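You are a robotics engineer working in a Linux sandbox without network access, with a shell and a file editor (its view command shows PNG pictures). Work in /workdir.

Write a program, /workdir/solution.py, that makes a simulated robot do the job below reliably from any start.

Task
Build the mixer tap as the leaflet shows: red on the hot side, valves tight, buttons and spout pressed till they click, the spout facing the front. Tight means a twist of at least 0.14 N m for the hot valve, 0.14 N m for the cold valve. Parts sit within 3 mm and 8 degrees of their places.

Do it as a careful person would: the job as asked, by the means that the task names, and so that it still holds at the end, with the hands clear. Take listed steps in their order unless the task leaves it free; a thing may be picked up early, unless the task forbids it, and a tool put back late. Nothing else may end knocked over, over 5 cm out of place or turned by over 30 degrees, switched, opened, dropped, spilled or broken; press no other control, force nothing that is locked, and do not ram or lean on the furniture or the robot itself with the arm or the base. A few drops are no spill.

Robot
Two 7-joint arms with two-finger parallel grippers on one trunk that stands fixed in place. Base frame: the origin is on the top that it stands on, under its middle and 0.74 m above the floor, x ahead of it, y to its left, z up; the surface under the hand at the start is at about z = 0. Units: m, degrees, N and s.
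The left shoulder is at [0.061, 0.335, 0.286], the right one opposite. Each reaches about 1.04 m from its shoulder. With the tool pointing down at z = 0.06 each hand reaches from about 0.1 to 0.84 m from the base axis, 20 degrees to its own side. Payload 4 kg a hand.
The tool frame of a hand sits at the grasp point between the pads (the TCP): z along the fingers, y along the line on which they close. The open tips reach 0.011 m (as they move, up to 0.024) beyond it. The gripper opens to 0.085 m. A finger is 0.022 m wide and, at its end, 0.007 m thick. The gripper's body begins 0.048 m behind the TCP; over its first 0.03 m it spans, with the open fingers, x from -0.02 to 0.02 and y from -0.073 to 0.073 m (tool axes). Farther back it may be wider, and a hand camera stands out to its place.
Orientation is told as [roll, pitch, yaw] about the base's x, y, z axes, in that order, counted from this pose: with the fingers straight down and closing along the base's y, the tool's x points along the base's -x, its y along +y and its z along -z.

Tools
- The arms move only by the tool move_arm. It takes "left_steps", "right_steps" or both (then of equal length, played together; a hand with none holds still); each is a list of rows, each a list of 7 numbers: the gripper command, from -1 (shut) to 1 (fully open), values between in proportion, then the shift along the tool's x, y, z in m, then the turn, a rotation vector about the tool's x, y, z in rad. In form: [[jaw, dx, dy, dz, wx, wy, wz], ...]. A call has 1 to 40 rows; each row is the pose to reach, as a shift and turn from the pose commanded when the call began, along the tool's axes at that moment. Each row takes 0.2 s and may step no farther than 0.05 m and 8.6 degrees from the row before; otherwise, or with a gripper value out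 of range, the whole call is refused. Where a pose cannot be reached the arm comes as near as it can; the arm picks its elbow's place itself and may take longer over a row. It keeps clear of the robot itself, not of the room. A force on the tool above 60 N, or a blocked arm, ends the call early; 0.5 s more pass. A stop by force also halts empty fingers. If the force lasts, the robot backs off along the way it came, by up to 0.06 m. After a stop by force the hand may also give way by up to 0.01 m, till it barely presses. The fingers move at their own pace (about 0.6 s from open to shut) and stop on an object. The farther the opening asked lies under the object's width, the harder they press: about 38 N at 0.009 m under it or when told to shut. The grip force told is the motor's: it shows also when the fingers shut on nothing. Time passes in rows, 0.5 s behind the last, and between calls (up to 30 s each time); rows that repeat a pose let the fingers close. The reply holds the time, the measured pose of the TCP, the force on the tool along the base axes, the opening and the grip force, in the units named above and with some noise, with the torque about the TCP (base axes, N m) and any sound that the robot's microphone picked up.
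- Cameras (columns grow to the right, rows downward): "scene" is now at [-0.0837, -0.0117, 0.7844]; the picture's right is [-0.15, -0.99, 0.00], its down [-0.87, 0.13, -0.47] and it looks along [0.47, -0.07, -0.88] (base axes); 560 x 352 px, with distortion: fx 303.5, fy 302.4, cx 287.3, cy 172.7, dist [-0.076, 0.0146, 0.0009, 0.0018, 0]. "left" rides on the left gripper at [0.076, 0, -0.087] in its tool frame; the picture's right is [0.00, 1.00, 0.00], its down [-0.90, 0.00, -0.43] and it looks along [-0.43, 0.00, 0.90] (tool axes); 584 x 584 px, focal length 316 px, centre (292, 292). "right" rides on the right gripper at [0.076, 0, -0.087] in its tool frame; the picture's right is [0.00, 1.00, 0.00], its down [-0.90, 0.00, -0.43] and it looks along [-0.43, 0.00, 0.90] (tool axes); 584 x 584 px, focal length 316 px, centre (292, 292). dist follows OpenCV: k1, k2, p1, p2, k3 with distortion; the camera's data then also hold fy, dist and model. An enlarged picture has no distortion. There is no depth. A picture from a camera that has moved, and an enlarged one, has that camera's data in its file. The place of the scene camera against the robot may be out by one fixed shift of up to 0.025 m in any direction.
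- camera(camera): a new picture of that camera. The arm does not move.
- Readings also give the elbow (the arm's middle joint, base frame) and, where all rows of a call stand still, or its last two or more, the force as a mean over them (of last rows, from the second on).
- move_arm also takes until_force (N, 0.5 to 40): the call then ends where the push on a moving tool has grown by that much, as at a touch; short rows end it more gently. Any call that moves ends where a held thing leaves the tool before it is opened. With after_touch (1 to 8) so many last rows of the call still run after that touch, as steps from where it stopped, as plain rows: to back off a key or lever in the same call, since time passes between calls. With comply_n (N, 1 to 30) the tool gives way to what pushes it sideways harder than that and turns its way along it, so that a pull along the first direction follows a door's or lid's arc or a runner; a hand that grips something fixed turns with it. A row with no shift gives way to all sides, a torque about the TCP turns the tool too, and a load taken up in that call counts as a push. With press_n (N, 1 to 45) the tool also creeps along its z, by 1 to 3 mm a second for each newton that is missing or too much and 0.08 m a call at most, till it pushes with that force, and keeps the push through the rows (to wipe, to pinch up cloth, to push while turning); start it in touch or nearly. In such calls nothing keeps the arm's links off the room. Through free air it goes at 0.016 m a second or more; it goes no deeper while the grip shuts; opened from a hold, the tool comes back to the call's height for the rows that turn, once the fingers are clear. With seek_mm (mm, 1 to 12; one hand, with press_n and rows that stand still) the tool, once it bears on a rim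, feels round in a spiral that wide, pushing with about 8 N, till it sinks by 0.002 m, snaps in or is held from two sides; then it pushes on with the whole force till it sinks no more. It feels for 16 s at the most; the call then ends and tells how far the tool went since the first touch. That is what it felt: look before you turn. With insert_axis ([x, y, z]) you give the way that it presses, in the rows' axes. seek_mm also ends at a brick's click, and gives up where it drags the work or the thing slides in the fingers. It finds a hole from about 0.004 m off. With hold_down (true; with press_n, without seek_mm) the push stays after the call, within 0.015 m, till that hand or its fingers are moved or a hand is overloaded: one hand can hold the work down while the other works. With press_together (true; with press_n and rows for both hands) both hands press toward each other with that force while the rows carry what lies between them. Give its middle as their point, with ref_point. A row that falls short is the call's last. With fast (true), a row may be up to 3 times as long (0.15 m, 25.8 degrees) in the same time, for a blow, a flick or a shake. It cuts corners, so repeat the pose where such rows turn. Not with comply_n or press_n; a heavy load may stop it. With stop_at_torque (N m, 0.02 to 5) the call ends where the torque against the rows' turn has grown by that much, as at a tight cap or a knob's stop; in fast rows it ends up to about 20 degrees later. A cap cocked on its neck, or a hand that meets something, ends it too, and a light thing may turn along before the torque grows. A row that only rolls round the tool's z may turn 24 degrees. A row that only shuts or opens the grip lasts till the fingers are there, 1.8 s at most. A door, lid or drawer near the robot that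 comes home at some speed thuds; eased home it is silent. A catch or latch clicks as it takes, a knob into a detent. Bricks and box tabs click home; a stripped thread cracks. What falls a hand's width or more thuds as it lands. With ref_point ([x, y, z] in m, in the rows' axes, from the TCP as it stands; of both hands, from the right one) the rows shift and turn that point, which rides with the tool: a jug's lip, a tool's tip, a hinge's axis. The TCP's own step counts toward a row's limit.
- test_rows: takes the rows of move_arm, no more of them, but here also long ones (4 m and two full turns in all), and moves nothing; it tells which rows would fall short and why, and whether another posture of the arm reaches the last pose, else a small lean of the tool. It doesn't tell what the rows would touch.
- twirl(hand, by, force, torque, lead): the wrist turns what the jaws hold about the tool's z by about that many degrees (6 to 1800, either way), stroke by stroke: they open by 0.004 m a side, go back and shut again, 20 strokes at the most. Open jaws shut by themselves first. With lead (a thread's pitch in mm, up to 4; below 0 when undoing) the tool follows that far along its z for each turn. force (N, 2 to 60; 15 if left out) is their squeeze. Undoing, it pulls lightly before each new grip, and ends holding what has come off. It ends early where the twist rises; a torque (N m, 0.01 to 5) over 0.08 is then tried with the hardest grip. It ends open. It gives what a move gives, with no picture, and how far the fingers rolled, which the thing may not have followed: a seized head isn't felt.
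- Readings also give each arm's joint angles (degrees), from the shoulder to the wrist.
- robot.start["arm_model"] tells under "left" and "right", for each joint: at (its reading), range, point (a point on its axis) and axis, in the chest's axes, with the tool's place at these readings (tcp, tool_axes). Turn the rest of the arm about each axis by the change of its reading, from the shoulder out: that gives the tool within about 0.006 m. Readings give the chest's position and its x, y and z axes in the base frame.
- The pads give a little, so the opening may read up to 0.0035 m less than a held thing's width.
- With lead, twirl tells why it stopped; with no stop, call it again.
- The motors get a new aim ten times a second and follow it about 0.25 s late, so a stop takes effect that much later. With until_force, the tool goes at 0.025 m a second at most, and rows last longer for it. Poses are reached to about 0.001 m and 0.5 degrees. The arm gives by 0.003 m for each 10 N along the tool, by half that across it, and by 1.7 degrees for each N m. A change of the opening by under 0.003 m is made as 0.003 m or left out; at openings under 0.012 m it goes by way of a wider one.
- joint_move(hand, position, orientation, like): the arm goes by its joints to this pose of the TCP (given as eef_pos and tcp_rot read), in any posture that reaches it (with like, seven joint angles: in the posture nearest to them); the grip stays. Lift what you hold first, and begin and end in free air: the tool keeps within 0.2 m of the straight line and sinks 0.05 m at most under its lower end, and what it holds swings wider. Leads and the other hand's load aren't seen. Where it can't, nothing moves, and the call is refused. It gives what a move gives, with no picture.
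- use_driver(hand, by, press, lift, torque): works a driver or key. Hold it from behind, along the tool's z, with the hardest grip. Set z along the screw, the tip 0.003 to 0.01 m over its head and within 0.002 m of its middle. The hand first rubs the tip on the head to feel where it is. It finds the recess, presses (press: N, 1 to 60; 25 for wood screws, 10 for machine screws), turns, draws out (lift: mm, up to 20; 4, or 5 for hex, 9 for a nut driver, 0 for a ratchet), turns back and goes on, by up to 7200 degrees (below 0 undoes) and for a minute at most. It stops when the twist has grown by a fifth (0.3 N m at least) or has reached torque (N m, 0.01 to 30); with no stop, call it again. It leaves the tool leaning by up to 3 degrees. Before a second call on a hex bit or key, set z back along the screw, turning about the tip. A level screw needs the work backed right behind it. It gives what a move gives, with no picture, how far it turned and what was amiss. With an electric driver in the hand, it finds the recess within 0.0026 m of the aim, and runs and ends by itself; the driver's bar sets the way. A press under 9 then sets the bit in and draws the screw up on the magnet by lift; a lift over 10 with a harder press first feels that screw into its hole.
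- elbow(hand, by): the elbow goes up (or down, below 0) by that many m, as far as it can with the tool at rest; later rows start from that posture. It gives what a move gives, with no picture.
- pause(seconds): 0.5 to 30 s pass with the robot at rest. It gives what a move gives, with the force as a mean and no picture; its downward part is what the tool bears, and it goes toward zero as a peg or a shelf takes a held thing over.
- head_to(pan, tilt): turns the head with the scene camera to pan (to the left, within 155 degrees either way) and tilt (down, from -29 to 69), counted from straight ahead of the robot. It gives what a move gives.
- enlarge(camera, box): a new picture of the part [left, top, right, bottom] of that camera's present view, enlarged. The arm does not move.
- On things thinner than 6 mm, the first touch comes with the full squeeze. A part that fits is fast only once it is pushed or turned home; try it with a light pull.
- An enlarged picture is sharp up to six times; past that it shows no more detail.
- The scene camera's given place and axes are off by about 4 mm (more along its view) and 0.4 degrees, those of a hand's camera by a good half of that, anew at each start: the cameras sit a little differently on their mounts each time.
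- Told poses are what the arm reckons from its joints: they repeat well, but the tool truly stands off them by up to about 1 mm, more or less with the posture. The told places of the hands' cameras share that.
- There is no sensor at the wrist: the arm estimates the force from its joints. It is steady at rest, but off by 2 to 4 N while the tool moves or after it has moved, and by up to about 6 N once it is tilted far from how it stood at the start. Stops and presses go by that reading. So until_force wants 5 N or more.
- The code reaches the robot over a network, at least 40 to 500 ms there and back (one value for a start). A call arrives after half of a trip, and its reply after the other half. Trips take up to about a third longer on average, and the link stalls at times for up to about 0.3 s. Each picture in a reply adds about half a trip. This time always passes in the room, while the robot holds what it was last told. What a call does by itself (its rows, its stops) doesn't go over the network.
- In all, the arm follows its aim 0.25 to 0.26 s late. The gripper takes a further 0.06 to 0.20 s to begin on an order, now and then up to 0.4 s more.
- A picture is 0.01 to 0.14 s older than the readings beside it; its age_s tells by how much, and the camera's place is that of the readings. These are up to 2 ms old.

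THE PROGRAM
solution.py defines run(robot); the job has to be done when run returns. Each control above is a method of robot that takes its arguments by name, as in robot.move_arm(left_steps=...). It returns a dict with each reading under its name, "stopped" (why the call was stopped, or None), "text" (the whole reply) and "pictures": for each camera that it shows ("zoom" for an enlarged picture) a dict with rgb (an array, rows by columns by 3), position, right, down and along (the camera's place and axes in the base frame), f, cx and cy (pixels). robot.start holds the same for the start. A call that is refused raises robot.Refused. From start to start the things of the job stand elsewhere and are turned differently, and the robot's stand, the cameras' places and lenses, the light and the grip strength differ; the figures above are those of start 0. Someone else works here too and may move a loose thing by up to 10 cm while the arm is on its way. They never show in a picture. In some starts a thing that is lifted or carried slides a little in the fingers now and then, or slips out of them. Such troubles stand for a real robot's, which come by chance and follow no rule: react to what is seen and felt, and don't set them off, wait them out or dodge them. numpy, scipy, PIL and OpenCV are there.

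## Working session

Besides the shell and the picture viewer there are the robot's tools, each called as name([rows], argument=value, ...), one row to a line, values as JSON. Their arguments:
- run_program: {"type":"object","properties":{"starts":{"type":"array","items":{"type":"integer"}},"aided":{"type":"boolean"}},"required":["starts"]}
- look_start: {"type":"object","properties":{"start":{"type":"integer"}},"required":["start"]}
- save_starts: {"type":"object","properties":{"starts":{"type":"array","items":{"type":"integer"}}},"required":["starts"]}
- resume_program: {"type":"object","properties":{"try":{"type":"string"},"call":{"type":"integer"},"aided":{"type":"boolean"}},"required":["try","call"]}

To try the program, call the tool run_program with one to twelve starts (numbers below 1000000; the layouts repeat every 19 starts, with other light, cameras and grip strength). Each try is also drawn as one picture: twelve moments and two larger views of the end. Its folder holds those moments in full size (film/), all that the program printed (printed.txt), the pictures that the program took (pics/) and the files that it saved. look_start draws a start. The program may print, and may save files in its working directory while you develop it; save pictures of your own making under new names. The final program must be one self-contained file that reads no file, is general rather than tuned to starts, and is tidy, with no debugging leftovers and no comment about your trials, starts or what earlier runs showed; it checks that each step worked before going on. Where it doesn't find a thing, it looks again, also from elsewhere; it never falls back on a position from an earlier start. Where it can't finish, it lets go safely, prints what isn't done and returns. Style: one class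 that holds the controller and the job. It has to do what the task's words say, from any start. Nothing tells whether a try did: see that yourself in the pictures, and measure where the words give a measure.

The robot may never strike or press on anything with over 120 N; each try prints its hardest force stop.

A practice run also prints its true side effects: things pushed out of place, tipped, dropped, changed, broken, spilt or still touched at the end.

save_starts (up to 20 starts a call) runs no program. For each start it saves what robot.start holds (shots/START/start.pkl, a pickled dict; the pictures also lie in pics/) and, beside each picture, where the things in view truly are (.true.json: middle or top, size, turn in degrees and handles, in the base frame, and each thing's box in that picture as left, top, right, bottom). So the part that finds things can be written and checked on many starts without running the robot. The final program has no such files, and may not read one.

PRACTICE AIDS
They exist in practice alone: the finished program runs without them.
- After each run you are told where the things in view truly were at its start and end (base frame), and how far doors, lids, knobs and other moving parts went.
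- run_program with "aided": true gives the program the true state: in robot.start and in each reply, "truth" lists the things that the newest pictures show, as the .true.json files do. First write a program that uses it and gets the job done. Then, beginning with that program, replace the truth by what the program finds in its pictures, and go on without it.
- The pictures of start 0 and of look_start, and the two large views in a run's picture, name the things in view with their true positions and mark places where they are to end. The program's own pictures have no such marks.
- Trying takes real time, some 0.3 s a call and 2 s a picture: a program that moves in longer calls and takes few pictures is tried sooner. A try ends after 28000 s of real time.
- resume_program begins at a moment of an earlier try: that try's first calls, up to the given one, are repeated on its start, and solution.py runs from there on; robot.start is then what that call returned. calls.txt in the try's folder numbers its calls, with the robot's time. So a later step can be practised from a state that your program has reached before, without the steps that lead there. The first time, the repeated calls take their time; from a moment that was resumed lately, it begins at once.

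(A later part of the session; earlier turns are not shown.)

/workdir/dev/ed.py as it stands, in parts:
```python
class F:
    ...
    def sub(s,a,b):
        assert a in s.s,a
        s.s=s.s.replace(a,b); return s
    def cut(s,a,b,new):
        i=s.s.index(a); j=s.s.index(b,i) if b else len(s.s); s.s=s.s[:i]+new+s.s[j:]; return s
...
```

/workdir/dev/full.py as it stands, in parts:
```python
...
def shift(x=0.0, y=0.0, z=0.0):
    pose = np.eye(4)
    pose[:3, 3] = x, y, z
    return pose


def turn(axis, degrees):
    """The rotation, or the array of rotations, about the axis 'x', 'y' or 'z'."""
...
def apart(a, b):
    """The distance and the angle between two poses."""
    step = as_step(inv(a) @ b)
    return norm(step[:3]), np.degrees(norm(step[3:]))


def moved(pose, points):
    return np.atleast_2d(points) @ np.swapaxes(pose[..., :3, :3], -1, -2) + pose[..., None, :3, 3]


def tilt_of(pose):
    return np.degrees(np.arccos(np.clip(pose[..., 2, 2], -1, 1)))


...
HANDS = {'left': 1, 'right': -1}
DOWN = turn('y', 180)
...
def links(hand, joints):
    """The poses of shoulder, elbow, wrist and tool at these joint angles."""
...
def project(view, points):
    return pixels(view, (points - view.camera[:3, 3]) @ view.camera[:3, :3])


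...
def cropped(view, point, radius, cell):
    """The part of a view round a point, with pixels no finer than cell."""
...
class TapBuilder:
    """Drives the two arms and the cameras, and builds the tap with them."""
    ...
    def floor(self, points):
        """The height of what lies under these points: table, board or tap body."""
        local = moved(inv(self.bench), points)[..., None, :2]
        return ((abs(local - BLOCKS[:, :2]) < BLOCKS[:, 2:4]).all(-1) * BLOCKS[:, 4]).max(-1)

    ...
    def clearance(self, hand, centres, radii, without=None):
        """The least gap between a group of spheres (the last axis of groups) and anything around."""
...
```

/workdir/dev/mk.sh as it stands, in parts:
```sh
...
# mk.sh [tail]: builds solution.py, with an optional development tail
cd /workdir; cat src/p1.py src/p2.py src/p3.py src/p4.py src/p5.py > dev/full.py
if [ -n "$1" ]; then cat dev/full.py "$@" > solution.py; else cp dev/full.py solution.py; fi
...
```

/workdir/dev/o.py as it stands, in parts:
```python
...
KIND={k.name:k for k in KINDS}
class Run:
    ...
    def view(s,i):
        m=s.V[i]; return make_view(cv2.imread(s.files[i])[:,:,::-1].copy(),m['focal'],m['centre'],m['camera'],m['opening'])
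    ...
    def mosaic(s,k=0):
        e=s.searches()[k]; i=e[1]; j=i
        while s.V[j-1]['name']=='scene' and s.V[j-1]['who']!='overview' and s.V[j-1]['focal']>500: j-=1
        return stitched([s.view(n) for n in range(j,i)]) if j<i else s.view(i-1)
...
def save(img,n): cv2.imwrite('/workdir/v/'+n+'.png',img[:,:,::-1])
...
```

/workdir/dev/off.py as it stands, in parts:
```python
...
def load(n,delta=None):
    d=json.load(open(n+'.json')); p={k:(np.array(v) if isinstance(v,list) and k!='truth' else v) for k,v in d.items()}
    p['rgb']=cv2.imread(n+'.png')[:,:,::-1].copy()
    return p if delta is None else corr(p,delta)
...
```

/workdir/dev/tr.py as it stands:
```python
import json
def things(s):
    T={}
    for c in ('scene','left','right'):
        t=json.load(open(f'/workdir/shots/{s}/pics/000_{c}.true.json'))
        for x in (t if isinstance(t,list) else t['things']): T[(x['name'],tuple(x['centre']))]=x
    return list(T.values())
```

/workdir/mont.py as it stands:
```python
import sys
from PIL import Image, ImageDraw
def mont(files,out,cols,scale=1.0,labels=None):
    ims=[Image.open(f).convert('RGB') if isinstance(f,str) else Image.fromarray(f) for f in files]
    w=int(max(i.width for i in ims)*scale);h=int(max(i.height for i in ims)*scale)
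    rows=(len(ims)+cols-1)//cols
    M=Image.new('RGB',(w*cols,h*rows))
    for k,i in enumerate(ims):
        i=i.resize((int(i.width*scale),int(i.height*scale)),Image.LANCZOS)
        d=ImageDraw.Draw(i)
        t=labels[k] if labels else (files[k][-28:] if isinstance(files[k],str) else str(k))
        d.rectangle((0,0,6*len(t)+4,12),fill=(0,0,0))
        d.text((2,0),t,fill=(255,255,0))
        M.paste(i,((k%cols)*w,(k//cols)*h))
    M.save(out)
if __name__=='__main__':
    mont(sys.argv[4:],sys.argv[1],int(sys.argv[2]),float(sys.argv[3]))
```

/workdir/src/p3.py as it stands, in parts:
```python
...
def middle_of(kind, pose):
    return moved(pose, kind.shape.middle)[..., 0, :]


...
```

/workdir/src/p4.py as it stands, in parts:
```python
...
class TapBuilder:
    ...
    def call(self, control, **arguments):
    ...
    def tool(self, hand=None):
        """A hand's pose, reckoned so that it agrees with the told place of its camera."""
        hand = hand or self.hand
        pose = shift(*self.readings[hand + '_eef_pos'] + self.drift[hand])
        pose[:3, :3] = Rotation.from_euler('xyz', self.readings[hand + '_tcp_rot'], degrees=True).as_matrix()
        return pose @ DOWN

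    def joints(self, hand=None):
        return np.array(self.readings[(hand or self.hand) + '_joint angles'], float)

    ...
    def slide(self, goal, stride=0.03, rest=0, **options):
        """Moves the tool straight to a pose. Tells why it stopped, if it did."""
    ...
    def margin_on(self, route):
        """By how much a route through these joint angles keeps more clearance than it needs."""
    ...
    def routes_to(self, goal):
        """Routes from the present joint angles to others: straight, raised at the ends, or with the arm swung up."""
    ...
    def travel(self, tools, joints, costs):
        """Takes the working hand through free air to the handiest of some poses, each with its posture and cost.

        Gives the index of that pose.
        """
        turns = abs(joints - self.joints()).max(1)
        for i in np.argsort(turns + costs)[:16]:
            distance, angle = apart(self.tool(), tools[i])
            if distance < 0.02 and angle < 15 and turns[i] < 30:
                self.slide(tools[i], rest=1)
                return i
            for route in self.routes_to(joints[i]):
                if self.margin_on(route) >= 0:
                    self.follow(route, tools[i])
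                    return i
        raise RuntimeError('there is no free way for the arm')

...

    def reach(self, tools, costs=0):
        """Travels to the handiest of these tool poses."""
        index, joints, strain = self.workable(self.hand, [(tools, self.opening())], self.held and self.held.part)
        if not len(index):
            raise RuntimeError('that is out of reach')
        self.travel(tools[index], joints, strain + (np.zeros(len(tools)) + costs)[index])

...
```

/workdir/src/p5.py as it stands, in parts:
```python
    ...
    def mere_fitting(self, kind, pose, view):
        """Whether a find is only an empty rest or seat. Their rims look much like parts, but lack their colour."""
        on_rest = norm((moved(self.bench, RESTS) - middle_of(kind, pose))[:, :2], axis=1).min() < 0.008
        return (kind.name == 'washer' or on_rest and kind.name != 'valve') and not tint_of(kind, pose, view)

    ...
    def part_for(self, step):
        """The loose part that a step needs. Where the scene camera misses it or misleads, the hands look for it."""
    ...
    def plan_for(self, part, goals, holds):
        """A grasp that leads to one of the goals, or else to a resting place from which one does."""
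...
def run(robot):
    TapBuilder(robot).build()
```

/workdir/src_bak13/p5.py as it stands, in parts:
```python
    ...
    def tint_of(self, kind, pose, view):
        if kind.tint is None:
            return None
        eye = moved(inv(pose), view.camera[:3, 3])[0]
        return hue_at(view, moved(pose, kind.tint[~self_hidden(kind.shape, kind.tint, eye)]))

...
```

```bash
cd /workdir && export OPENBLAS_NUM_THREADS=1 && cat > dev/mv.py <<'E'
import pickle,glob,sys,numpy as np
from numpy.linalg import norm
pat=sys.argv[1]
for d in sorted(glob.glob('/workdir/runs/'+pat)):
    try: L=pickle.load(open(d+'/log.pkl','rb'))
    except Exception as e: continue
    last={}; out=[]; heldsince={}
    for i,m in enumerate(L['views']):
        if m.get('held'): heldsince[m['held'][0]]=m['call']
        for t in m.get('truth') or []:
            n=t['name']; c=np.array(t['centre'])
            if n in last and norm(c-last[n][0])>0.008:
                k=n.split()[-1]
                if heldsince.get(k,-1)<last[n][1]-12: out.append(f"{n}@c{last[n][1]}-{m['call']} {last[n][0].round(3)}->{c.round(3)}")
            last[n]=(c,m['call'])
    print(d.split('/')[-1],len(last),out[:6])
E
python3 dev/mv.py '01[3-9]*'; python3 dev/mv.py '020*'; python3 - <<'E'
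import pickle
L=pickle.load(open('/workdir/runs/020_start3/log.pkl','rb'))
print([t['name'] for t in L['views'][0]['truth']])
E
```

```text
013_start0 12 ['fibre washer@c15-15 [0.24  0.175 0.023]->[ 0.24  -0.195  0.023]', 'valve cover@c15-15 [0.336 0.346 0.031]->[ 0.222 -0.347  0.036]', 'cross handle@c15-15 [0.454 0.337 0.016]->[ 0.309 -0.346  0.021]', 'fibre washer@c15-18 [ 0.24  -0.195  0.023]->[0.24  0.175 0.023]', 'valve cover@c15-18 [ 0.222 -0.347  0.036]->[0.336 0.346 0.031]', 'cross handle@c15-18 [ 0.309 -0.346  0.021]->[0.454 0.337 0.016]']
013_start16 12 ['fibre washer@c15-15 [0.24  0.175 0.023]->[ 0.24  -0.195  0.023]', 'valve cover@c15-15 [0.512 0.307 0.023]->[ 0.142 -0.298  0.023]', 'cross handle@c15-15 [0.312 0.292 0.021]->[ 0.325 -0.285  0.021]', 'fibre washer@c15-18 [ 0.24  -0.195  0.023]->[0.24  0.175 0.023]', 'valve cover@c15-18 [ 0.142 -0.298  0.023]->[0.512 0.307 0.023]', 'cross handle@c15-18 [ 0.325 -0.285  0.021]->[0.312 0.292 0.021]']
013_start8 12 ['fibre washer@c14-14 [0.29  0.275 0.023]->[ 0.29  -0.095  0.023]', 'valve cover@c14-14 [0.362 0.367 0.036]->[ 0.298 -0.17   0.036]', 'cross handle@c14-14 [0.472 0.426 0.021]->[ 0.471 -0.242  0.021]', 'fibre washer@c14-17 [ 0.29  -0.095  0.023]->[0.29  0.275 0.023]', 'valve cover@c14-17 [ 0.298 -0.17   0.036]->[0.362 0.367 0.036]', 'cross handle@c14-17 [ 0.471 -0.242  0.021]->[0.472 0.426 0.021]']
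018_start0 12 ['fibre washer@c13-13 [0.24  0.175 0.023]->[ 0.24  -0.195  0.023]', 'valve cover@c13-13 [0.336 0.346 0.031]->[ 0.222 -0.347  0.036]', 'cross handle@c13-13 [0.454 0.337 0.016]->[ 0.309 -0.346  0.021]', 'fibre washer@c13-17 [ 0.24  -0.195  0.023]->[0.24  0.175 0.023]', 'valve cover@c13-17 [ 0.222 -0.347  0.036]->[0.336 0.346 0.031]', 'cross handle@c13-17 [ 0.309 -0.346  0.021]->[0.454 0.337 0.016]']
018_start1 12 ['fibre washer@c14-14 [0.24  0.175 0.023]->[ 0.24  -0.195  0.023]', 'valve cover@c14-14 [0.469 0.357 0.023]->[ 0.167 -0.276  0.024]', 'cross handle@c14-14 [0.301 0.279 0.021]->[ 0.263 -0.31   0.021]', 'fibre washer@c14-17 [ 0.24  -0.195  0.023]->[0.24  0.175 0.023]', 'valve cover@c14-17 [ 0.167 -0.276  0.024]->[0.469 0.357 0.023]', 'cross handle@c14-17 [ 0.263 -0.31   0.021]->[0.301 0.279 0.021]']
018_start10 12 ['fibre washer@c13-13 [0.24  0.175 0.023]->[ 0.24  -0.195  0.023]', 'valve cover@c13-13 [0.413 0.373 0.023]->[ 0.17  -0.245  0.029]', 'cross handle@c13-13 [0.257 0.344 0.014]->[ 0.44  -0.333  0.021]', 'fibre washer@c13-16 [ 0.24  -0.195  0.023]->[0.24  0.175 0.023]', 'valve cover@c13-16 [ 0.17  -0.245  0.029]->[0.413 0.373 0.023]', 'cross handle@c13-16 [ 0.44  -0.333  0.021]->[0.257 0.344 0.014]']
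018_start12 12 ['fibre washer@c13-13 [0.24  0.125 0.023]->[ 0.24  -0.245  0.023]', 'valve cover@c13-13 [0.283 0.209 0.036]->[ 0.174 -0.311  0.03 ]', 'cross handle@c13-13 [0.395 0.267 0.021]->[ 0.42  -0.389  0.021]', 'fibre washer@c13-16 [ 0.24  -0.245  0.023]->[0.24  0.125 0.023]', 'valve cover@c13-16 [ 0.174 -0.311  0.03 ]->[0.283 0.209 0.036]', 'cross handle@c13-16 [ 0.42  -0.389  0.021]->[0.395 0.267 0.021]']
018_start16 12 ['fibre washer@c13-13 [0.24  0.175 0.023]->[ 0.24  -0.195  0.023]', 'valve cover@c13-13 [0.512 0.307 0.023]->[ 0.142 -0.298  0.023]', 'cross handle@c13-13 [0.312 0.292 0.021]->[ 0.325 -0.285  0.021]', 'fibre washer@c13-17 [ 0.24  -0.195  0.023]->[0.24  0.175 0.023]', 'valve cover@c13-17 [ 0.142 -0.298  0.023]->[0.512 0.307 0.023]', 'cross handle@c13-17 [ 0.325 -0.285  0.021]->[0.312 0.292 0.021]']
018_start2 12 ['fibre washer@c13-13 [0.29  0.275 0.023]->[ 0.29  -0.095  0.023]', 'valve cover@c13-13 [0.308 0.405 0.036]->[ 0.275 -0.214  0.036]', 'cross handle@c13-13 [0.439 0.444 0.011]->[ 0.48  -0.264  0.014]', 'fibre washer@c13-16 [ 0.29  -0.095  0.023]->[0.29  0.275 0.023]', 'valve cover@c13-16 [ 0.275 -0.214  0.036]->[0.308 0.405 0.036]', 'cross handle@c13-16 [ 0.48  -0.264  0.014]->[0.439 0.444 0.011]']
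019_start16 12 ['fibre washer@c372-372 [0.266 0.066 0.068]->[ 0.265 -0.086  0.068]', 'valve cover@c372-372 [0.266 0.066 0.072]->[ 0.265 -0.085  0.072]', 'cross handle@c372-372 [0.265 0.066 0.104]->[ 0.264 -0.085  0.104]', 'fibre washer@c372-376 [ 0.265 -0.086  0.068]->[0.266 0.066 0.068]', 'valve cover@c372-376 [ 0.265 -0.085  0.072]->[0.266 0.066 0.072]', 'cross handle@c372-376 [ 0.264 -0.085  0.104]->[0.265 0.066 0.104]']
020_start10 12 ['fibre washer@c13-13 [0.24  0.175 0.023]->[ 0.24  -0.195  0.023]', 'valve cover@c13-13 [0.413 0.373 0.023]->[ 0.17  -0.245  0.029]', 'cross handle@c13-13 [0.257 0.344 0.014]->[ 0.44  -0.333  0.021]', 'fibre washer@c13-16 [ 0.24  -0.195  0.023]->[0.24  0.175 0.023]', 'valve cover@c13-16 [ 0.17  -0.245  0.029]->[0.413 0.373 0.023]', 'cross handle@c13-16 [ 0.44  -0.333  0.021]->[0.257 0.344 0.014]']
020_start13 12 ['fibre washer@c13-13 [0.29  0.225 0.023]->[ 0.29  -0.145  0.023]', 'valve cover@c13-13 [0.295 0.315 0.036]->[ 0.223 -0.229  0.03 ]', 'cross handle@c13-13 [0.35  0.392 0.015]->[ 0.382 -0.251  0.022]', 'fibre washer@c13-17 [ 0.29  -0.145  0.023]->[0.29  0.225 0.023]', 'valve cover@c13-17 [ 0.223 -0.229  0.03 ]->[0.295 0.315 0.036]', 'cross handle@c13-17 [ 0.382 -0.251  0.022]->[0.35  0.392 0.015]']
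020_start14 12 ['fibre washer@c13-13 [0.29  0.225 0.023]->[ 0.29  -0.145  0.023]', 'valve cover@c13-13 [0.323 0.367 0.036]->[ 0.201 -0.197  0.024]', 'cross handle@c13-13 [0.457 0.389 0.016]->[ 0.386 -0.273  0.021]', 'fibre washer@c13-16 [ 0.29  -0.145  0.023]->[0.29  0.225 0.023]', 'valve cover@c13-16 [ 0.201 -0.197  0.024]->[0.323 0.367 0.036]', 'cross handle@c13-16 [ 0.386 -0.273  0.021]->[0.457 0.389 0.016]']
020_start15 12 ['fibre washer@c13-13 [0.29  0.275 0.023]->[ 0.29  -0.095  0.023]', 'valve cover@c13-13 [0.295 0.365 0.036]->[ 0.249 -0.249  0.031]', 'cross handle@c13-13 [0.516 0.394 0.016]->[ 0.429 -0.235  0.021]', 'fibre washer@c13-16 [ 0.29  -0.095  0.023]->[0.29  0.275 0.023]', 'valve cover@c13-16 [ 0.249 -0.249  0.031]->[0.295 0.365 0.036]', 'cross handle@c13-16 [ 0.429 -0.235  0.021]->[0.516 0.394 0.016]']
020_start17 12 ['fibre washer@c13-13 [0.29  0.225 0.023]->[ 0.29  -0.145  0.023]', 'valve cover@c13-13 [0.493 0.392 0.03 ]->[ 0.199 -0.165  0.024]', 'cross handle@c13-13 [0.311 0.354 0.021]->[ 0.379 -0.312  0.015]', 'fibre washer@c13-16 [ 0.29  -0.145  0.023]->[0.29  0.225 0.023]', 'valve cover@c13-16 [ 0.199 -0.165  0.024]->[0.493 0.392 0.03 ]', 'cross handle@c13-16 [ 0.379 -0.312  0.015]->[0.311 0.354 0.021]']
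020_start18 12 ['fibre washer@c13-13 [0.24  0.175 0.023]->[ 0.24  -0.195  0.023]', 'valve cover@c13-13 [0.321 0.299 0.036]->[ 0.237 -0.369  0.03 ]', 'cross handle@c13-13 [0.423 0.314 0.021]->[ 0.385 -0.36   0.016]', 'fibre washer@c13-17 [ 0.24  -0.195  0.023]->[0.24  0.175 0.023]', 'valve cover@c13-17 [ 0.237 -0.369  0.03 ]->[0.321 0.299 0.036]', 'cross handle@c13-17 [ 0.385 -0.36   0.016]->[0.423 0.314 0.021]']
020_start2 12 ['fibre washer@c13-13 [0.29  0.275 0.023]->[ 0.29  -0.095  0.023]', 'valve cover@c13-13 [0.308 0.405 0.036]->[ 0.275 -0.214  0.036]', 'cross handle@c13-13 [0.439 0.444 0.011]->[ 0.48  -0.264  0.014]', 'fibre washer@c13-16 [ 0.29  -0.095  0.023]->[0.29  0.275 0.023]', 'valve cover@c13-16 [ 0.275 -0.214  0.036]->[0.308 0.405 0.036]', 'cross handle@c13-16 [ 0.48  -0.264  0.014]->[0.439 0.444 0.011]']
020_start3 12 ['fibre washer@c13-13 [0.29  0.275 0.023]->[ 0.29  -0.095  0.023]', 'valve cover@c13-13 [0.295 0.365 0.036]->[ 0.228 -0.22   0.03 ]', 'cross handle@c13-13 [0.436 0.421 0.021]->[ 0.326 -0.221  0.021]', 'fibre washer@c13-17 [ 0.29  -0.095  0.023]->[0.29  0.275 0.023]', 'valve cover@c13-17 [ 0.228 -0.22   0.03 ]->[0.295 0.365 0.036]', 'cross handle@c13-17 [ 0.326 -0.221  0.021]->[0.436 0.421 0.021]']
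020_start4 12 ['fibre washer@c14-14 [0.24  0.175 0.023]->[ 0.24  -0.195  0.023]', 'valve cover@c14-14 [0.405 0.346 0.031]->[ 0.191 -0.369  0.029]', 'cross handle@c14-14 [0.317 0.318 0.021]->[ 0.325 -0.321  0.021]', 'fibre washer@c14-17 [ 0.24  -0.195  0.023]->[0.24  0.175 0.023]', 'valve cover@c14-17 [ 0.191 -0.369  0.029]->[0.405 0.346 0.031]', 'cross handle@c14-17 [ 0.325 -0.321  0.021]->[0.317 0.318 0.021]']
020_start5 12 ['fibre washer@c13-13 [0.29  0.225 0.023]->[ 0.29  -0.145  0.023]', 'valve cover@c13-13 [0.295 0.315 0.036]->[ 0.286 -0.271  0.036]', 'cross handle@c13-13 [0.361 0.373 0.021]->[ 0.399 -0.224  0.021]', 'fibre washer@c13-16 [ 0.29  -0.145  0.023]->[0.29  0.225 0.023]', 'valve cover@c13-16 [ 0.286 -0.271  0.036]->[0.295 0.315 0.036]', 'cross handle@c13-16 [ 0.399 -0.224  0.021]->[0.361 0.373 0.021]']
020_start6 12 ['fibre washer@c13-13 [0.29  0.225 0.023]->[ 0.29  -0.145  0.023]', 'valve cover@c13-13 [0.295 0.315 0.036]->[ 0.251 -0.322  0.029]', 'cross handle@c13-13 [0.375 0.315 0.021]->[ 0.4   -0.28   0.021]', 'fibre washer@c13-16 [ 0.29  -0.145  0.023]->[0.29  0.225 0.023]', 'valve cover@c13-16 [ 0.251 -0.322  0.029]->[0.295 0.315 0.036]', 'cross handle@c13-16 [ 0.4   -0.28   0.021]->[0.375 0.315 0.021]']
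020_start7 12 ['fibre washer@c13-13 [0.29  0.275 0.023]->[ 0.29  -0.095  0.023]', 'valve cover@c13-13 [0.295 0.365 0.036]->[ 0.219 -0.224  0.033]', 'cross handle@c13-13 [0.372 0.384 0.021]->[ 0.363 -0.218  0.021]', 'fibre washer@c13-16 [ 0.29  -0.095  0.023]->[0.29  0.275 0.023]', 'valve cover@c13-16 [ 0.219 -0.224  0.033]->[0.295 0.365 0.036]', 'cross handle@c13-16 [ 0.363 -0.218  0.021]->[0.372 0.384 0.021]']
['fibre washer', 'valve cover', 'cross handle', 'fibre washer', 'valve cover', 'cross handle', 'spout ring', 'hot valve', 'hot button', 'cold valve', 'cold button', 'spout', 'tap body', 'tap parts board']
```

```bash
cd /workdir && export OPENBLAS_NUM_THREADS=1 && cat > dev/mv.py <<'E'
import pickle,glob,sys,numpy as np
from numpy.linalg import norm
pat=sys.argv[1]
for d in sorted(glob.glob('/workdir/runs/'+pat)):
    try: L=pickle.load(open(d+'/log.pkl','rb'))
    except Exception as e: continue
    S=pickle.load(open('/workdir/shots/%d/start.pkl'%(int(d.split('start')[-1])%19),'rb'))
    known=[]; out=[]; held=set(); first=None
    for i,m in enumerate(L['views']):
        if m.get('held'): held.add(m['held'][0])
        for t in m.get('truth') or []:
            n=t['name']; c=np.array(t['centre'])
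            if not any(n==a and norm(c-b)<0.006 for a,b in known):
                if i>0 and n.split()[-1] not in held: out.append(f"{n}@c{m['call']} {c.round(3)} t{t.get('tilt')}")
                known.append((n,c))
    if out: print(d.split('/')[-1],out[:6])
E
python3 dev/mv.py '018*'; python3 dev/mv.py '020*'; grep -h "^[a-zA-Z]" runs/020_start{3,15}/printed.txt
```

```text
018_start0 ['tap body@c10 [ 0.265 -0.01   0.045] t0', 'tap parts board@c10 [ 0.325 -0.01   0.014] t0', 'tap leaflet@c10 [ 0.6   -0.028  0.133] t0']
018_start1 ['tap body@c11 [ 0.265 -0.01   0.045] t0', 'tap parts board@c11 [ 0.325 -0.01   0.014] t0']
018_start10 ['tap body@c13 [ 0.265 -0.01   0.045] t0', 'tap parts board@c13 [ 0.325 -0.01   0.014] t0', 'tap leaflet@c13 [ 0.59  -0.049  0.133] t0']
018_start12 ['tap body@c10 [ 0.265 -0.06   0.045] t0', 'tap parts board@c10 [ 0.325 -0.06   0.014] t0', 'tap leaflet@c10 [ 0.6   -0.044  0.133] t0']
018_start16 ['tap body@c10 [ 0.265 -0.01   0.045] t0', 'tap parts board@c10 [ 0.325 -0.01   0.014] t0', 'tap leaflet@c10 [ 0.585 -0.058  0.133] t0']
018_start2 ['tap leaflet@c10 [0.634 0.027 0.133] t0']
020_start10 ['tap body@c13 [ 0.265 -0.01   0.045] t0', 'tap parts board@c13 [ 0.325 -0.01   0.014] t0', 'tap leaflet@c13 [ 0.59  -0.049  0.133] t0']
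020_start13 ['tap body@c10 [0.315 0.04  0.045] t0', 'tap parts board@c10 [0.375 0.04  0.014] t0', 'tap leaflet@c10 [0.641 0.01  0.133] t0']
020_start14 ['tap body@c10 [0.315 0.04  0.045] t0', 'tap parts board@c10 [0.375 0.04  0.014] t0', 'tap leaflet@c10 [0.622 0.052 0.133] t0']
020_start15 ['tap leaflet@c10 [0.646 0.002 0.133] t0']
020_start17 ['tap body@c10 [0.315 0.04  0.045] t0', 'tap parts board@c10 [0.375 0.04  0.014] t0', 'tap leaflet@c10 [0.628 0.092 0.133] t0']
020_start18 ['tap body@c10 [ 0.265 -0.01   0.045] t0', 'tap parts board@c10 [ 0.325 -0.01   0.014] t0']
020_start2 ['tap leaflet@c10 [0.634 0.027 0.133] t0']
020_start3 ['tap leaflet@c10 [0.628 0.094 0.133] t0']
020_start4 ['tap body@c11 [ 0.265 -0.01   0.045] t0', 'tap parts board@c11 [ 0.325 -0.01   0.014] t0', 'tap leaflet@c11 [0.596 0.046 0.133] t0']
020_start5 ['tap body@c10 [0.315 0.04  0.045] t0', 'tap parts board@c10 [0.375 0.04  0.014] t0', 'tap leaflet@c10 [0.641 0.032 0.133] t0']
020_start6 ['tap body@c10 [0.315 0.04  0.045] t0', 'tap parts board@c10 [0.375 0.04  0.014] t0', 'tap leaflet@c10 [0.628 0.036 0.133] t0']
cold button: it is not where it was expected
The tap is built.
cold handle: it is not where it was expected
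The tap is built.
```

```bash
cd /workdir && grep -B8 -A8 "not where it was" runs/020_start3/log.txt | cut -c1-200; grep -B8 -A8 "not where it was" runs/020_start15/log.txt | cut -c1-200; python3 - <<'E'
import pickle,glob,json,numpy as np
for d in sorted(glob.glob('/workdir/runs/020_start*')):
    s=int(d.split('start')[-1]); L=pickle.load(open(d+'/log.pkl','rb'))
    T=[]
    for f in glob.glob(f'/workdir/shots/{s}/**/*.true.json',recursive=True):
        j=json.load(open(f)); T+= j if isinstance(j,list) else j.get('things',[])
    out=[]
    for t in L['views'][0]['truth']:
        c=[np.linalg.norm(np.array(u.get('centre',u.get('middle',[9,9,9])))-t['centre']) for u in T if u['name']==t['name']]
        if c and min(c)>0.005: out.append((t['name'],round(min(c),3)))
    print(s,len(T),out)
E
```

```text
        feel TOUCH [-0.5  0.7  4.3] 0.3
      gap 0.3 [-0.5  0.8] [2.6, 0.4, -6.6]
      look#78x1 button seen 0.80 [316.5 165.1 116.2] t0.0 h0 | err [ 0.5 -0.9  2.2] true tilt 0 yaw -90.0
[ 656.3 c276 cpu39]    done hot button [-0.7 -1.2  2.3] t0.0 h0
[ 656.3 c276 cpu39] == cold button
      look#79x1 button seen 0.27 [ 452.5 -145.7   12. ] t0.0 h0 | err [  0.5 -82.7  -0. ] true tilt 0 yaw 36.0
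      look#80x1 button seen 0.07 [ 442.9 -151.7   25.1] t174.9 h24 | err [ -9.6 -88.8   1.2] true tilt 0 yaw 36.0
      look#81x1 button seen 0.01 [ 441.8 -134.5   12. ] t0.0 h0 | err [-10.2 -71.5   0. ] true tilt 0 yaw 36.0
cold button: it is not where it was expected
[ 672.7 c286 cpu40] dump 7 locate < locate < take < fetch < install < install < attempt
[ 672.7 c286 cpu40] == cold button
[ 676.6 c300 cpu46] search
      look#95x1 button seen 0.87 [453.  -62.9  12.1] t0.0 h45 | err [1.  0.1 0.1] true tilt 0 yaw 36.0
        feel  [ 0.1 -0.1  0.2] 0.1
        feel  [-0.2 -0.2  0.3] 0.4
        feel  [0.6 0.2 0.1] 0.1
[ 698.5 c306 cpu46] grasped button right lean 0 cost 0.0 opening 0.0206 tool [453.2 -62.9  37.7] t0.3 h-90
        feel TOUCH [-0.1 -0.6  3.8] 0.4
      gap -0.1 [-0.3 -0.6] [0.1, -1.1, 0.8]
      look#57x1 cover seen 0.56 [314.5  14.   47.3] t0.0 h-0 | err [-1.5 -1.  -1.2] true tilt 0 yaw -150.0
[ 608.5 c204 cpu33]    done cold cover [-0.6 -0.  -0.8] t0.0 h-0
[ 608.5 c204 cpu33] == cold handle
      look#58x1 handle seen 0.25 [ 443.1 -137.5   12. ] t0.0 h12 | err [14.1 97.5 -0. ] true tilt 0 yaw -122.0
      look#59x1 handle seen 0.22 [ 437.4 -131.6   12. ] t0.0 h49 | err [  8.4 103.4   0. ] true tilt 0 yaw -122.0
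      look#60x1 handle seen 0.19 [ 438.3 -138.8   12. ] t0.0 h52 | err [ 9.3 96.2 -0. ] true tilt 0 yaw -122.0
cold handle: it is not where it was expected
[ 630.1 c214 cpu37] dump 7 locate < locate < take < fetch < install < install < attempt
[ 630.1 c214 cpu37] == cold handle
[ 643.8 c226 cpu52] search
      look#71x1 handle seen 0.70 [ 428.8 -235.1   12. ] t0.0 h58 | err [-0.2 -0.1 -0. ] true tilt 0 yaw -122.0
        feel  [ 0.3  0.4 -0. ] 0.4
        feel  [-0.4  0.1 -0. ] 0.4
        feel  [ 0.2 -0.4  0.1] 0.5
[ 681.9 c232 cpu53] grasped handle right lean 0 cost 0.0 opening 0.036 tool [ 428.9 -235.4   38. ] t0.4 h-77
10 45 []
13 45 []
14 45 []
15 45 []
17 45 []
18 45 []
2 45 []
3 45 []
4 45 []
5 45 []
6 45 []
7 45 []
```

```bash
cd /workdir && export OPENBLAS_NUM_THREADS=1 && cat > dev/t1.py <<'E'
exec(open('/workdir/dev/o.py').read())
ims=[]
for n,p in (('020_start15',(0.443,-0.137,0.02)),('020_start3',(0.4525,-0.1457,0.02))):
    r=Run(n)
    for k in (0,1):
        v=r.mosaic(k); c=cropped(v,np.array(p),0.12,0.0005); im=c.rgb[...,:3].copy()
        u=project(c,np.array(p)); cv2.circle(im,(int(u[0]),int(u[1])),30,(255,0,0),1); ims.append(cv2.resize(im,(480,480)))
    for i in (0,20,25,30,40,50,57,58): print(n,i,r.V[i]['call'],r.V[i]['name'],[(t['name'],t['centre']) for t in r.V[i]['truth'] if t['name'] in (('cross handle',) if '15' in n else ('cold button',)) and t['centre'][1]<0.05])
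save(np.vstack([np.hstack(ims[:2]),np.hstack(ims[2:])]),'a')
E
python3 dev/t1.py
```

```text
020_start15 0 5 scene [('cross handle', [0.429, -0.235, 0.021])]
020_start15 20 44 scene [('cross handle', [0.429, -0.235, 0.021])]
020_start15 25 60 left [('cross handle', [0.429, -0.235, 0.021])]
020_start15 30 80 right [('cross handle', [0.429, -0.235, 0.021])]
020_start15 40 132 left [('cross handle', [0.429, -0.235, 0.021])]
020_start15 50 176 left [('cross handle', [0.429, -0.235, 0.021])]
020_start15 57 204 right [('cross handle', [0.429, -0.235, 0.021])]
020_start15 58 208 right [('cross handle', [0.429, -0.235, 0.021])]
020_start3 0 5 scene [('cold button', [0.442, -0.133, 0.018])]
020_start3 20 45 scene [('cold button', [0.442, -0.133, 0.018])]
020_start3 25 58 left [('cold button', [0.442, -0.133, 0.018])]
020_start3 30 74 right [('cold button', [0.442, -0.133, 0.018])]
020_start3 40 109 right [('cold button', [0.442, -0.133, 0.018])]
020_start3 50 170 left [('cold button', [0.442, -0.133, 0.018])]
020_start3 57 198 right [('cold button', [0.442, -0.133, 0.018])]
020_start3 58 199 right [('cold button', [0.442, -0.133, 0.018])]
```

View /workdir/v/a.png

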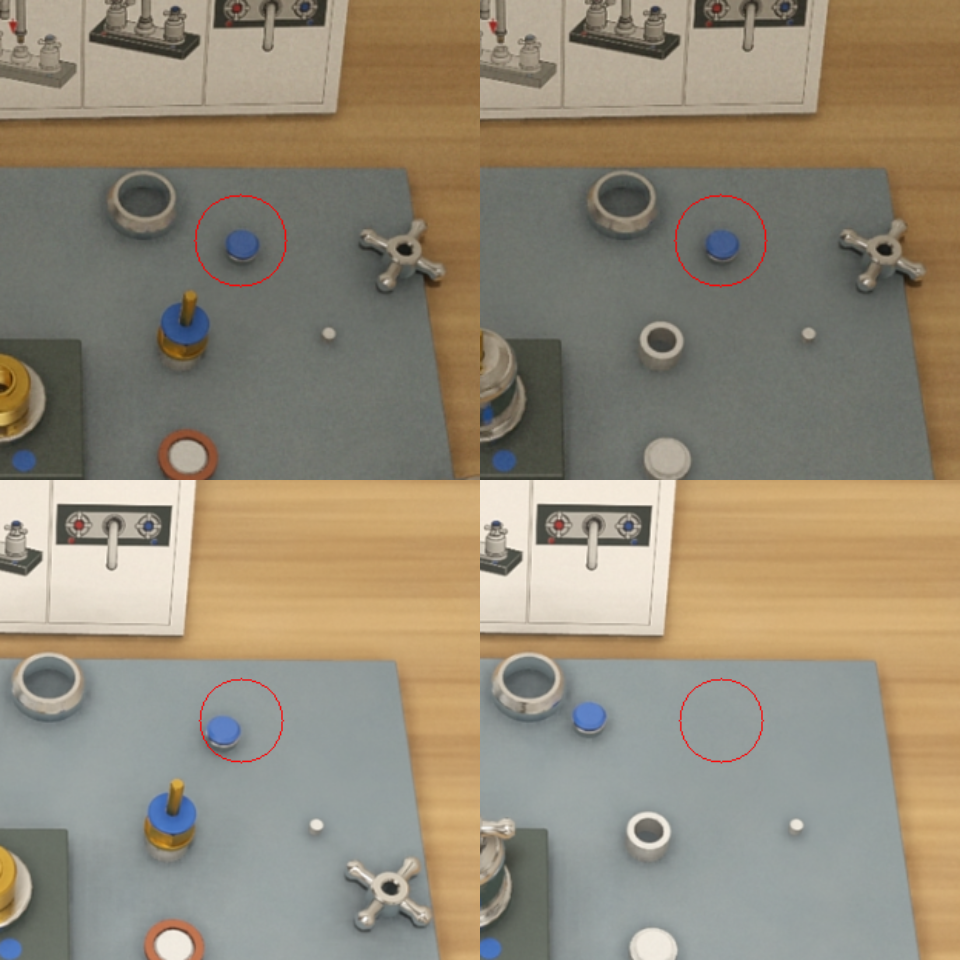

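```bash
cd /workdir && cp -r src src_bak20 && cat > dev/e1.py <<'E'
from ed import F
f=F('src/p4.py')
f.cut("        turns = abs(joints - self.joints()).max(1)\n","    def reach(self",'''        for i in np.argsort(abs(joints - self.joints()).max(1) + costs)[:16]:
            distance, angle = apart(self.tool(), tools[i])
            if distance < 0.02 and angle < 15 and abs(joints[i] - self.joints()).max() < 30:
                self.slide(tools[i], rest=1)
                return i
            route = next((route for route in self.routes_to(joints[i]) if self.margin_on(route) >= 0), None)
            if route and all(map(self.swing, route[:-2], route[1:])) and self.swing(*route[-2:], tools[i]):
                return i
        raise RuntimeError('there is no free way for the arm')

    def swing(self, start, end, tool=None):
        """Moves the arm from some joint angles to others, or exactly to their tool pose. Tells whether it got there.

        A sweep that strays far from the straight line, or that is refused, is made in halves.
        """
        path, sweep = links(self.hand, np.linspace(start, end, 13))[3], abs(end - start).max()
        strays = path[:, :3, 3] - np.linspace(*path[[0, -1], :3, 3], len(path))
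        if sweep < 110 and norm(strays, axis=1).max() < 0.17 and path[:, 2, 3].min() > min(path[[0, -1], 2, 3]) - 0.04:
            pose = path[-1] if tool is None else tool
            orientation = Rotation.from_matrix((pose @ DOWN)[:3, :3]).as_euler('xyz', degrees=True)
            self.parked.discard(self.hand)
            with suppress(self.robot.Refused):
                reply = self.call('joint_move', hand=self.hand, position=(pose[:3, 3] - self.drift[self.hand]).tolist(),
                                  orientation=orientation.tolist(), like=end.tolist())
                if reply['stopped']:
                    raise RuntimeError(reply['stopped'])
                return True
        halfway = (start + end) / 2
        return sweep > 20 and self.swing(start, halfway) and self.swing(halfway, end, tool)

''').save()
f=F('src/p5.py')
f.sub('''        return (kind.name == 'washer' or on_rest and kind.name != 'valve') and not tint_of(kind, pose, view)''',
'''        colour_shows = kind.name != 'valve' or view.opening is not None
        return (kind.name == 'washer' or on_rest) and colour_shows and not tint_of(kind, pose, view)''').save()
E
cd dev && python3 e1.py && cd .. && cat dev/pl4.py dev/pl7.py dev/t_drop.py dev/t_plan.py
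```

```text
exec(open('/workdir/dev/o.py').read())
def rest(b):
    for h in HANDS:
        b.hand=h; j,s=postures(h,b.rest_pose()[None]); q=j[0][s[0].argmin()]; b.rest_joints[h]=q; b.readings={**b.readings,h+'_joint angles':q}
def setup(x,y):
    r=Run('013_start8'); b=r.builder(); rest(b); b.bench=shift(x,y); b.leaflet=0.0; b.parts=[]
    steps=make_steps(1)
    for st in steps[:-1]: b.parts.append(Record(kind=st.kind,step=st,pose=shift(z=-st.kind.travel)@b.bench@st.place))
    e=[m for m in r.V if m.get('found',('',))[0]=='spout' and tilt_of(m['found'][1])>80][-1]
    p=Record(kind=KIND['spout'],step=None,views={1:1},pose=b.bench@inv(e['bench'])@e['found'][1]); b.parts.append(p)
    return b,p,steps[-1]
if __name__=='__main__' and len(sys.argv)>1:
    b,p,st=setup(float(sys.argv[1]),float(sys.argv[2])); print(ps(inv(b.bench)@p.pose))
    for g in p.kind.grips:
        row=[]
        for h in HANDS:
            G=(p.pose@g.tool)[None]; op=g.width+0.009
            S=[(G @ shift(z=-0.08), op), (shift(z=0.05) @ G, g.width),(G @ shift(z=-0.015), op), (G, op), (G, g.width)]
            i,j,s=b.workable(h,S,p); _,_,e,es=b.ways_to_put(h,p,st.goals,inv(g.tool),g.width,0.004)
            row.append((f'{s.min():4.0f}' if len(i) else '   -')+(f'{es.min():4.0f}' if len(e) else '   -'))
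        c,rr=hand_spheres(op); cl=b.clearance('left',moved(G,c),rr,p)[0]; cp=b.clearance('left',moved(b.bench@st.goals@g.tool,c),rr,p)[0]
        if cl>-0.004 and (G[0,2,2]<0) and g.cost%1==0: print(f'lean {g.lean:4d} cost {g.cost:4.0f} yaw {heading_of(g.tool@DOWN):5.0f} clr {1000*cl:5.1f} {1000*cp:5.1f}',row)
import sys; A=sys.argv[1:]; sys.argv=sys.argv[:1]
exec(open('/workdir/dev/pl4.py').read())
for x,y in eval(A[0]):
  b,p,st=setup(x,y); P=b.bench@shift(.0905,.143,.0297); P[:3,:3]=[[-1,0,0],[0,0,-1],[0,-1,0]]; p.pose=P
  heads=np.arange(-180,180,15); goals=st.goals[0]@turn('z',heads)
  print('O',x,y)
  for h in HANDS:
   for spin in (90,-90):
    for lean in (-90,-80,-65,-50,-40,40,50,65,80,90):
        out=None
        for d in (14,12,10,8,6,3):
            g=[g for g in grips([spin],19.5,float(A[1]),(d,),(abs(lean),)) if g.lean==lean][0]
            G=(p.pose@g.tool)[None]; op=g.width+0.009
            S=[(G @ shift(z=-0.08), op), (shift(z=0.05) @ G, g.width),(G @ shift(z=-0.015), op), (G, op), (G, g.width)]
            i,j,s=b.workable(h,S,p)
            if len(i): out=d; break
        if not out: continue
        e,hv,j2,s2=b.ways_to_put(h,p,goals,inv(g.tool),g.width,0.009)
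        H={}
        for a,c in zip(heading_of(e),s2): H[int(round(a))]=min(H.get(int(round(a)),999),int(c))
        cam='up' if (g.tool@HAND_CAMERA)[2,3]>g.tool[2,3]+0.087*np.cos(np.radians(lean)) else 'down'
        if H: print(f'  {h:5} lean {lean:3} cam {cam:4} depth {out:2} strain {s.min():3.0f} put', ' '.join(f'{a}:{c}' for a,c in sorted(H.items())))

# ---- deliberate drops, for practice only: PLAN[start] = [(step title, fraction of the way, height, tilt), ...]
import glob
def which_start(robot):
    for s in range(19):
        d = pickle.load(open(f'/workdir/shots/{s}/start.pkl', 'rb'))
        if np.allclose(d['left_eef_pos'], robot.start['left_eef_pos'], atol=2e-3) and np.allclose(d['right_eef_pos'], robot.start['right_eef_pos'], atol=2e-3): return s
_insert = Dev.insert
def insert(self, step):
    if not hasattr(self, 'drops'): self.drops = {d[0]: d[1:] for d in PLAN.get(which_start(self.robot), [])}
    if step.title not in self.drops: return _insert(self, step)
    share, height, tilt = self.drops.pop(step.title)
    part = self.held.part; now = self.tool() @ self.held.in_hand; mid = middle_of(part.kind, now)
    at = mid + share * ((self.bench @ step.place)[:3, 3] - mid); at[2] = height
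    tools = np.array([shift(*at) @ turn('z', a) @ turn('y', t) @ turn('z', b) @ shift(*-mid) @ self.tool() for a in range(0, 360, 45) for b in range(0, 360, 45) for t in (tilt, 0.7 * tilt)])
    self.reach(tools, np.tile([0, 100], 64))
    print(f'DROP {step.title} at {_mm(middle_of(part.kind, self.tool() @ self.held.in_hand) - self.bench[:3, 3])} tilt {tilt_of(self.tool() @ self.held.in_hand):.0f}')
    part.pose = self.tool() @ self.held.in_hand
    self.slipped, self.held, self.lost_track = part, None, True
    self.set_jaws(min(self.opening() + 0.02, FULLY_OPEN))
    raise RuntimeError('it was dropped on purpose')
Dev.insert = insert
PLAN = {4: [('hot washer', .5, .13, 40), ('cold cover', .5, .15, 50), ('hot button', .5, .14, 70)],
        5: [('cold valve', .4, .15, 20), ('hot handle', .5, .15, 80), ('ring', .5, .15, 85)],
        6: [('cold washer', .85, .14, 10), ('hot cover', .8, .17, 20), ('spout', .1, .14, 0)],
        7: [('hot valve', .7, .16, 10), ('cold handle', .8, .17, 30), ('cold button', .8, .16, 10)],
        17: [('hot washer', .2, .1, 80), ('cold button', .3, .1, 90), ('ring', .7, .16, 20)],
        18: [('cold valve', .2, .12, 60), ('cold handle', .2, .1, 90), ('hot button', .6, .15, 20)]}
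```

```bash
cd /workdir && export OPENBLAS_NUM_THREADS=1 && cat > dev/cov.py <<'E'
exec(open('/workdir/dev/o.py').read())
import collections
def stepstate(run,call):
    class U(pickle.Unpickler):
        def persistent_load(s,p): return KIND.get(p) or globals().get(p)
    class R: start=pickle.load(open(f'/workdir/shots/{int(run.split("start")[-1])%19}/start.pkl','rb'))
    b=TapBuilder(R); b.__dict__.update(U(open(f'/workdir/runs/{run}/step{call}.pkl','rb')).load()); return b
TILTS={'washer':[0],'valve':[72,90,108],'cover':[0,90,180],'handle':[0,180],'button':[0,90,180],'ring':[0,180],'spout':[90]}
def cases(name,n,seed):
    rng=np.random.default_rng(seed); S=[]
    for s in (2,3,10,13,14,15):
        for f in glob.glob(f'/workdir/runs/020_start{s}/step*.pkl'):
            b=stepstate(f'020_start{s}',int(f.split('step')[-1][:-4])); st=[x for x in b.steps if not x.done][0]
            if st.kind.name==name and not st.part and any(p.kind is st.kind and not p.step for p in b.parts): S.append((f'020_start{s}',int(f.split('step')[-1][:-4])))
    S.sort()
    while n:
        b=stepstate(*S[rng.integers(len(S))]); st=[x for x in b.steps if not x.done][0]; b.lost_track=False; st.tries=1
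        for h in HANDS: b.readings[h+'_joint angles']=b.rest_joints[h]
        p=b.part_for(st); k=p.kind; a=middle_of(k,p.pose); z=(b.bench@st.place)[:3,3]
        at=a+(z-a)*rng.uniform(0,0.8)+rng.normal(0,0.04,3); t=rng.choice(TILTS[name])
        P=shift(at[0],at[1],0.1)@turn('z',rng.uniform(0,360))@turn('y',t)@turn('z',rng.choice(k.spins) if name=='spout' else rng.uniform(0,360))@shift(*-k.shape.middle)
        h=moved(P,k.shape.hull); fl=b.floor(h)
        if np.ptp(fl)>0 or fl.max()>0.013: continue
        P=shift(z=fl.max()-h[:,2].min())@P
        if b.clearance('left',moved(P,k.shape.hull)+[0,0,0.0005],0,p)<0: continue
        p.pose=P; p.views={'left':[]}; n-=1
        yield b,st,p,t
if __name__=='__main__':
  for name in sys.argv[2:]:
    C=collections.Counter(); T=[]
    for b,st,p,t in cases(name,int(sys.argv[1]),1):
        t0=time.time(); plan=b.plan_for(p,st.goals,p.kind.grips); T.append(time.time()-t0)
        r='none' if not plan else 'direct' if plan.goals is st.goals else f'via{tilt_of(plan.goals[0]):.0f}'
        C[int(t),r]+=1
        if not plan: print('   ',name,t,(1000*moved(inv(b.bench),middle_of(p.kind,p.pose))[0]).round())
    print(name,sorted(C.items()),'time mean %.1f max %.1f'%(np.mean(T),max(T)),flush=True)
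E
(timeout 560 python3 dev/cov.py 30 washer valve cover > v/c1.txt 2>&1 &) ; timeout 560 python3 dev/cov.py 30 handle button ring spout > v/c2.txt 2>&1; sleep 5; cat v/c1.txt v/c2.txt
```

```text
washer [((0, 'direct'), 30)] time mean 0.1 max 1.1
    valve 108 [  10. -144.   25.]
    valve 108 [111. 175.  26.]
    valve 108 [ 18. 171.  25.]
    valve 72 [ 15. 150.  31.]
    valve 90 [  90. -193.   27.]
valve [((72, 'direct'), 12), ((72, 'none'), 1), ((90, 'direct'), 5), ((90, 'none'), 1), ((108, 'direct'), 6), ((108, 'none'), 3), ((108, 'via90'), 2)] time mean 0.7 max 6.4
cover [((0, 'direct'), 10), ((90, 'direct'), 8), ((180, 'via90'), 12)] time mean 4.7 max 14.0
    handle 180 [ 94. 275.  21.]
    handle 180 [  17. -251.   21.]
    handle 180 [  66. -222.   21.]
    handle 180 [ 43. 150.  21.]
    handle 180 [  18. -259.   21.]
    handle 180 [ 97. 195.  21.]
    handle 180 [  70. -311.   21.]
    handle 180 [  21. -214.   21.]
    handle 180 [ 103. -314.   21.]
    handle 180 [ 119. -303.   21.]
    handle 180 [  97. -178.   21.]
    handle 180 [ 94. 293.  21.]
    handle 180 [  33. -295.   21.]
    handle 180 [ 64. 260.  21.]
    handle 180 [  77. -242.   21.]
handle [((0, 'direct'), 15), ((180, 'none'), 15)] time mean 0.9 max 2.3
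    button 180 [  54. -156.   18.]
    button 180 [  49. -153.   18.]
    button 180 [150. 201.  18.]
    button 180 [ 100. -160.   18.]
    button 180 [  7. 175.  18.]
    button 90 [  50. -165.   23.]
    button 180 [  15. -137.   18.]
    button 180 [ 57. 156.  18.]
    button 180 [  1. 151.  18.]
    button 180 [ 80. 152.  18.]
    button 180 [  98. -152.   18.]
button [((0, 'direct'), 9), ((90, 'direct'), 7), ((90, 'none'), 1), ((180, 'none'), 10), ((180, 'via90'), 3)] time mean 5.7 max 39.0
    ring 180 [ 76. -79.  19.]
    ring 180 [ 81. -46.  19.]
    ring 180 [ 82. -53.  19.]
ring [((0, 'direct'), 15), ((180, 'none'), 3), ((180, 'via65'), 12)] time mean 8.7 max 22.6
    spout 90 [113.  53.  25.]
    spout 90 [111.  60.  25.]
spout [((90, 'direct'), 28), ((90, 'none'), 2)] time mean 0.4 max 0.7
```

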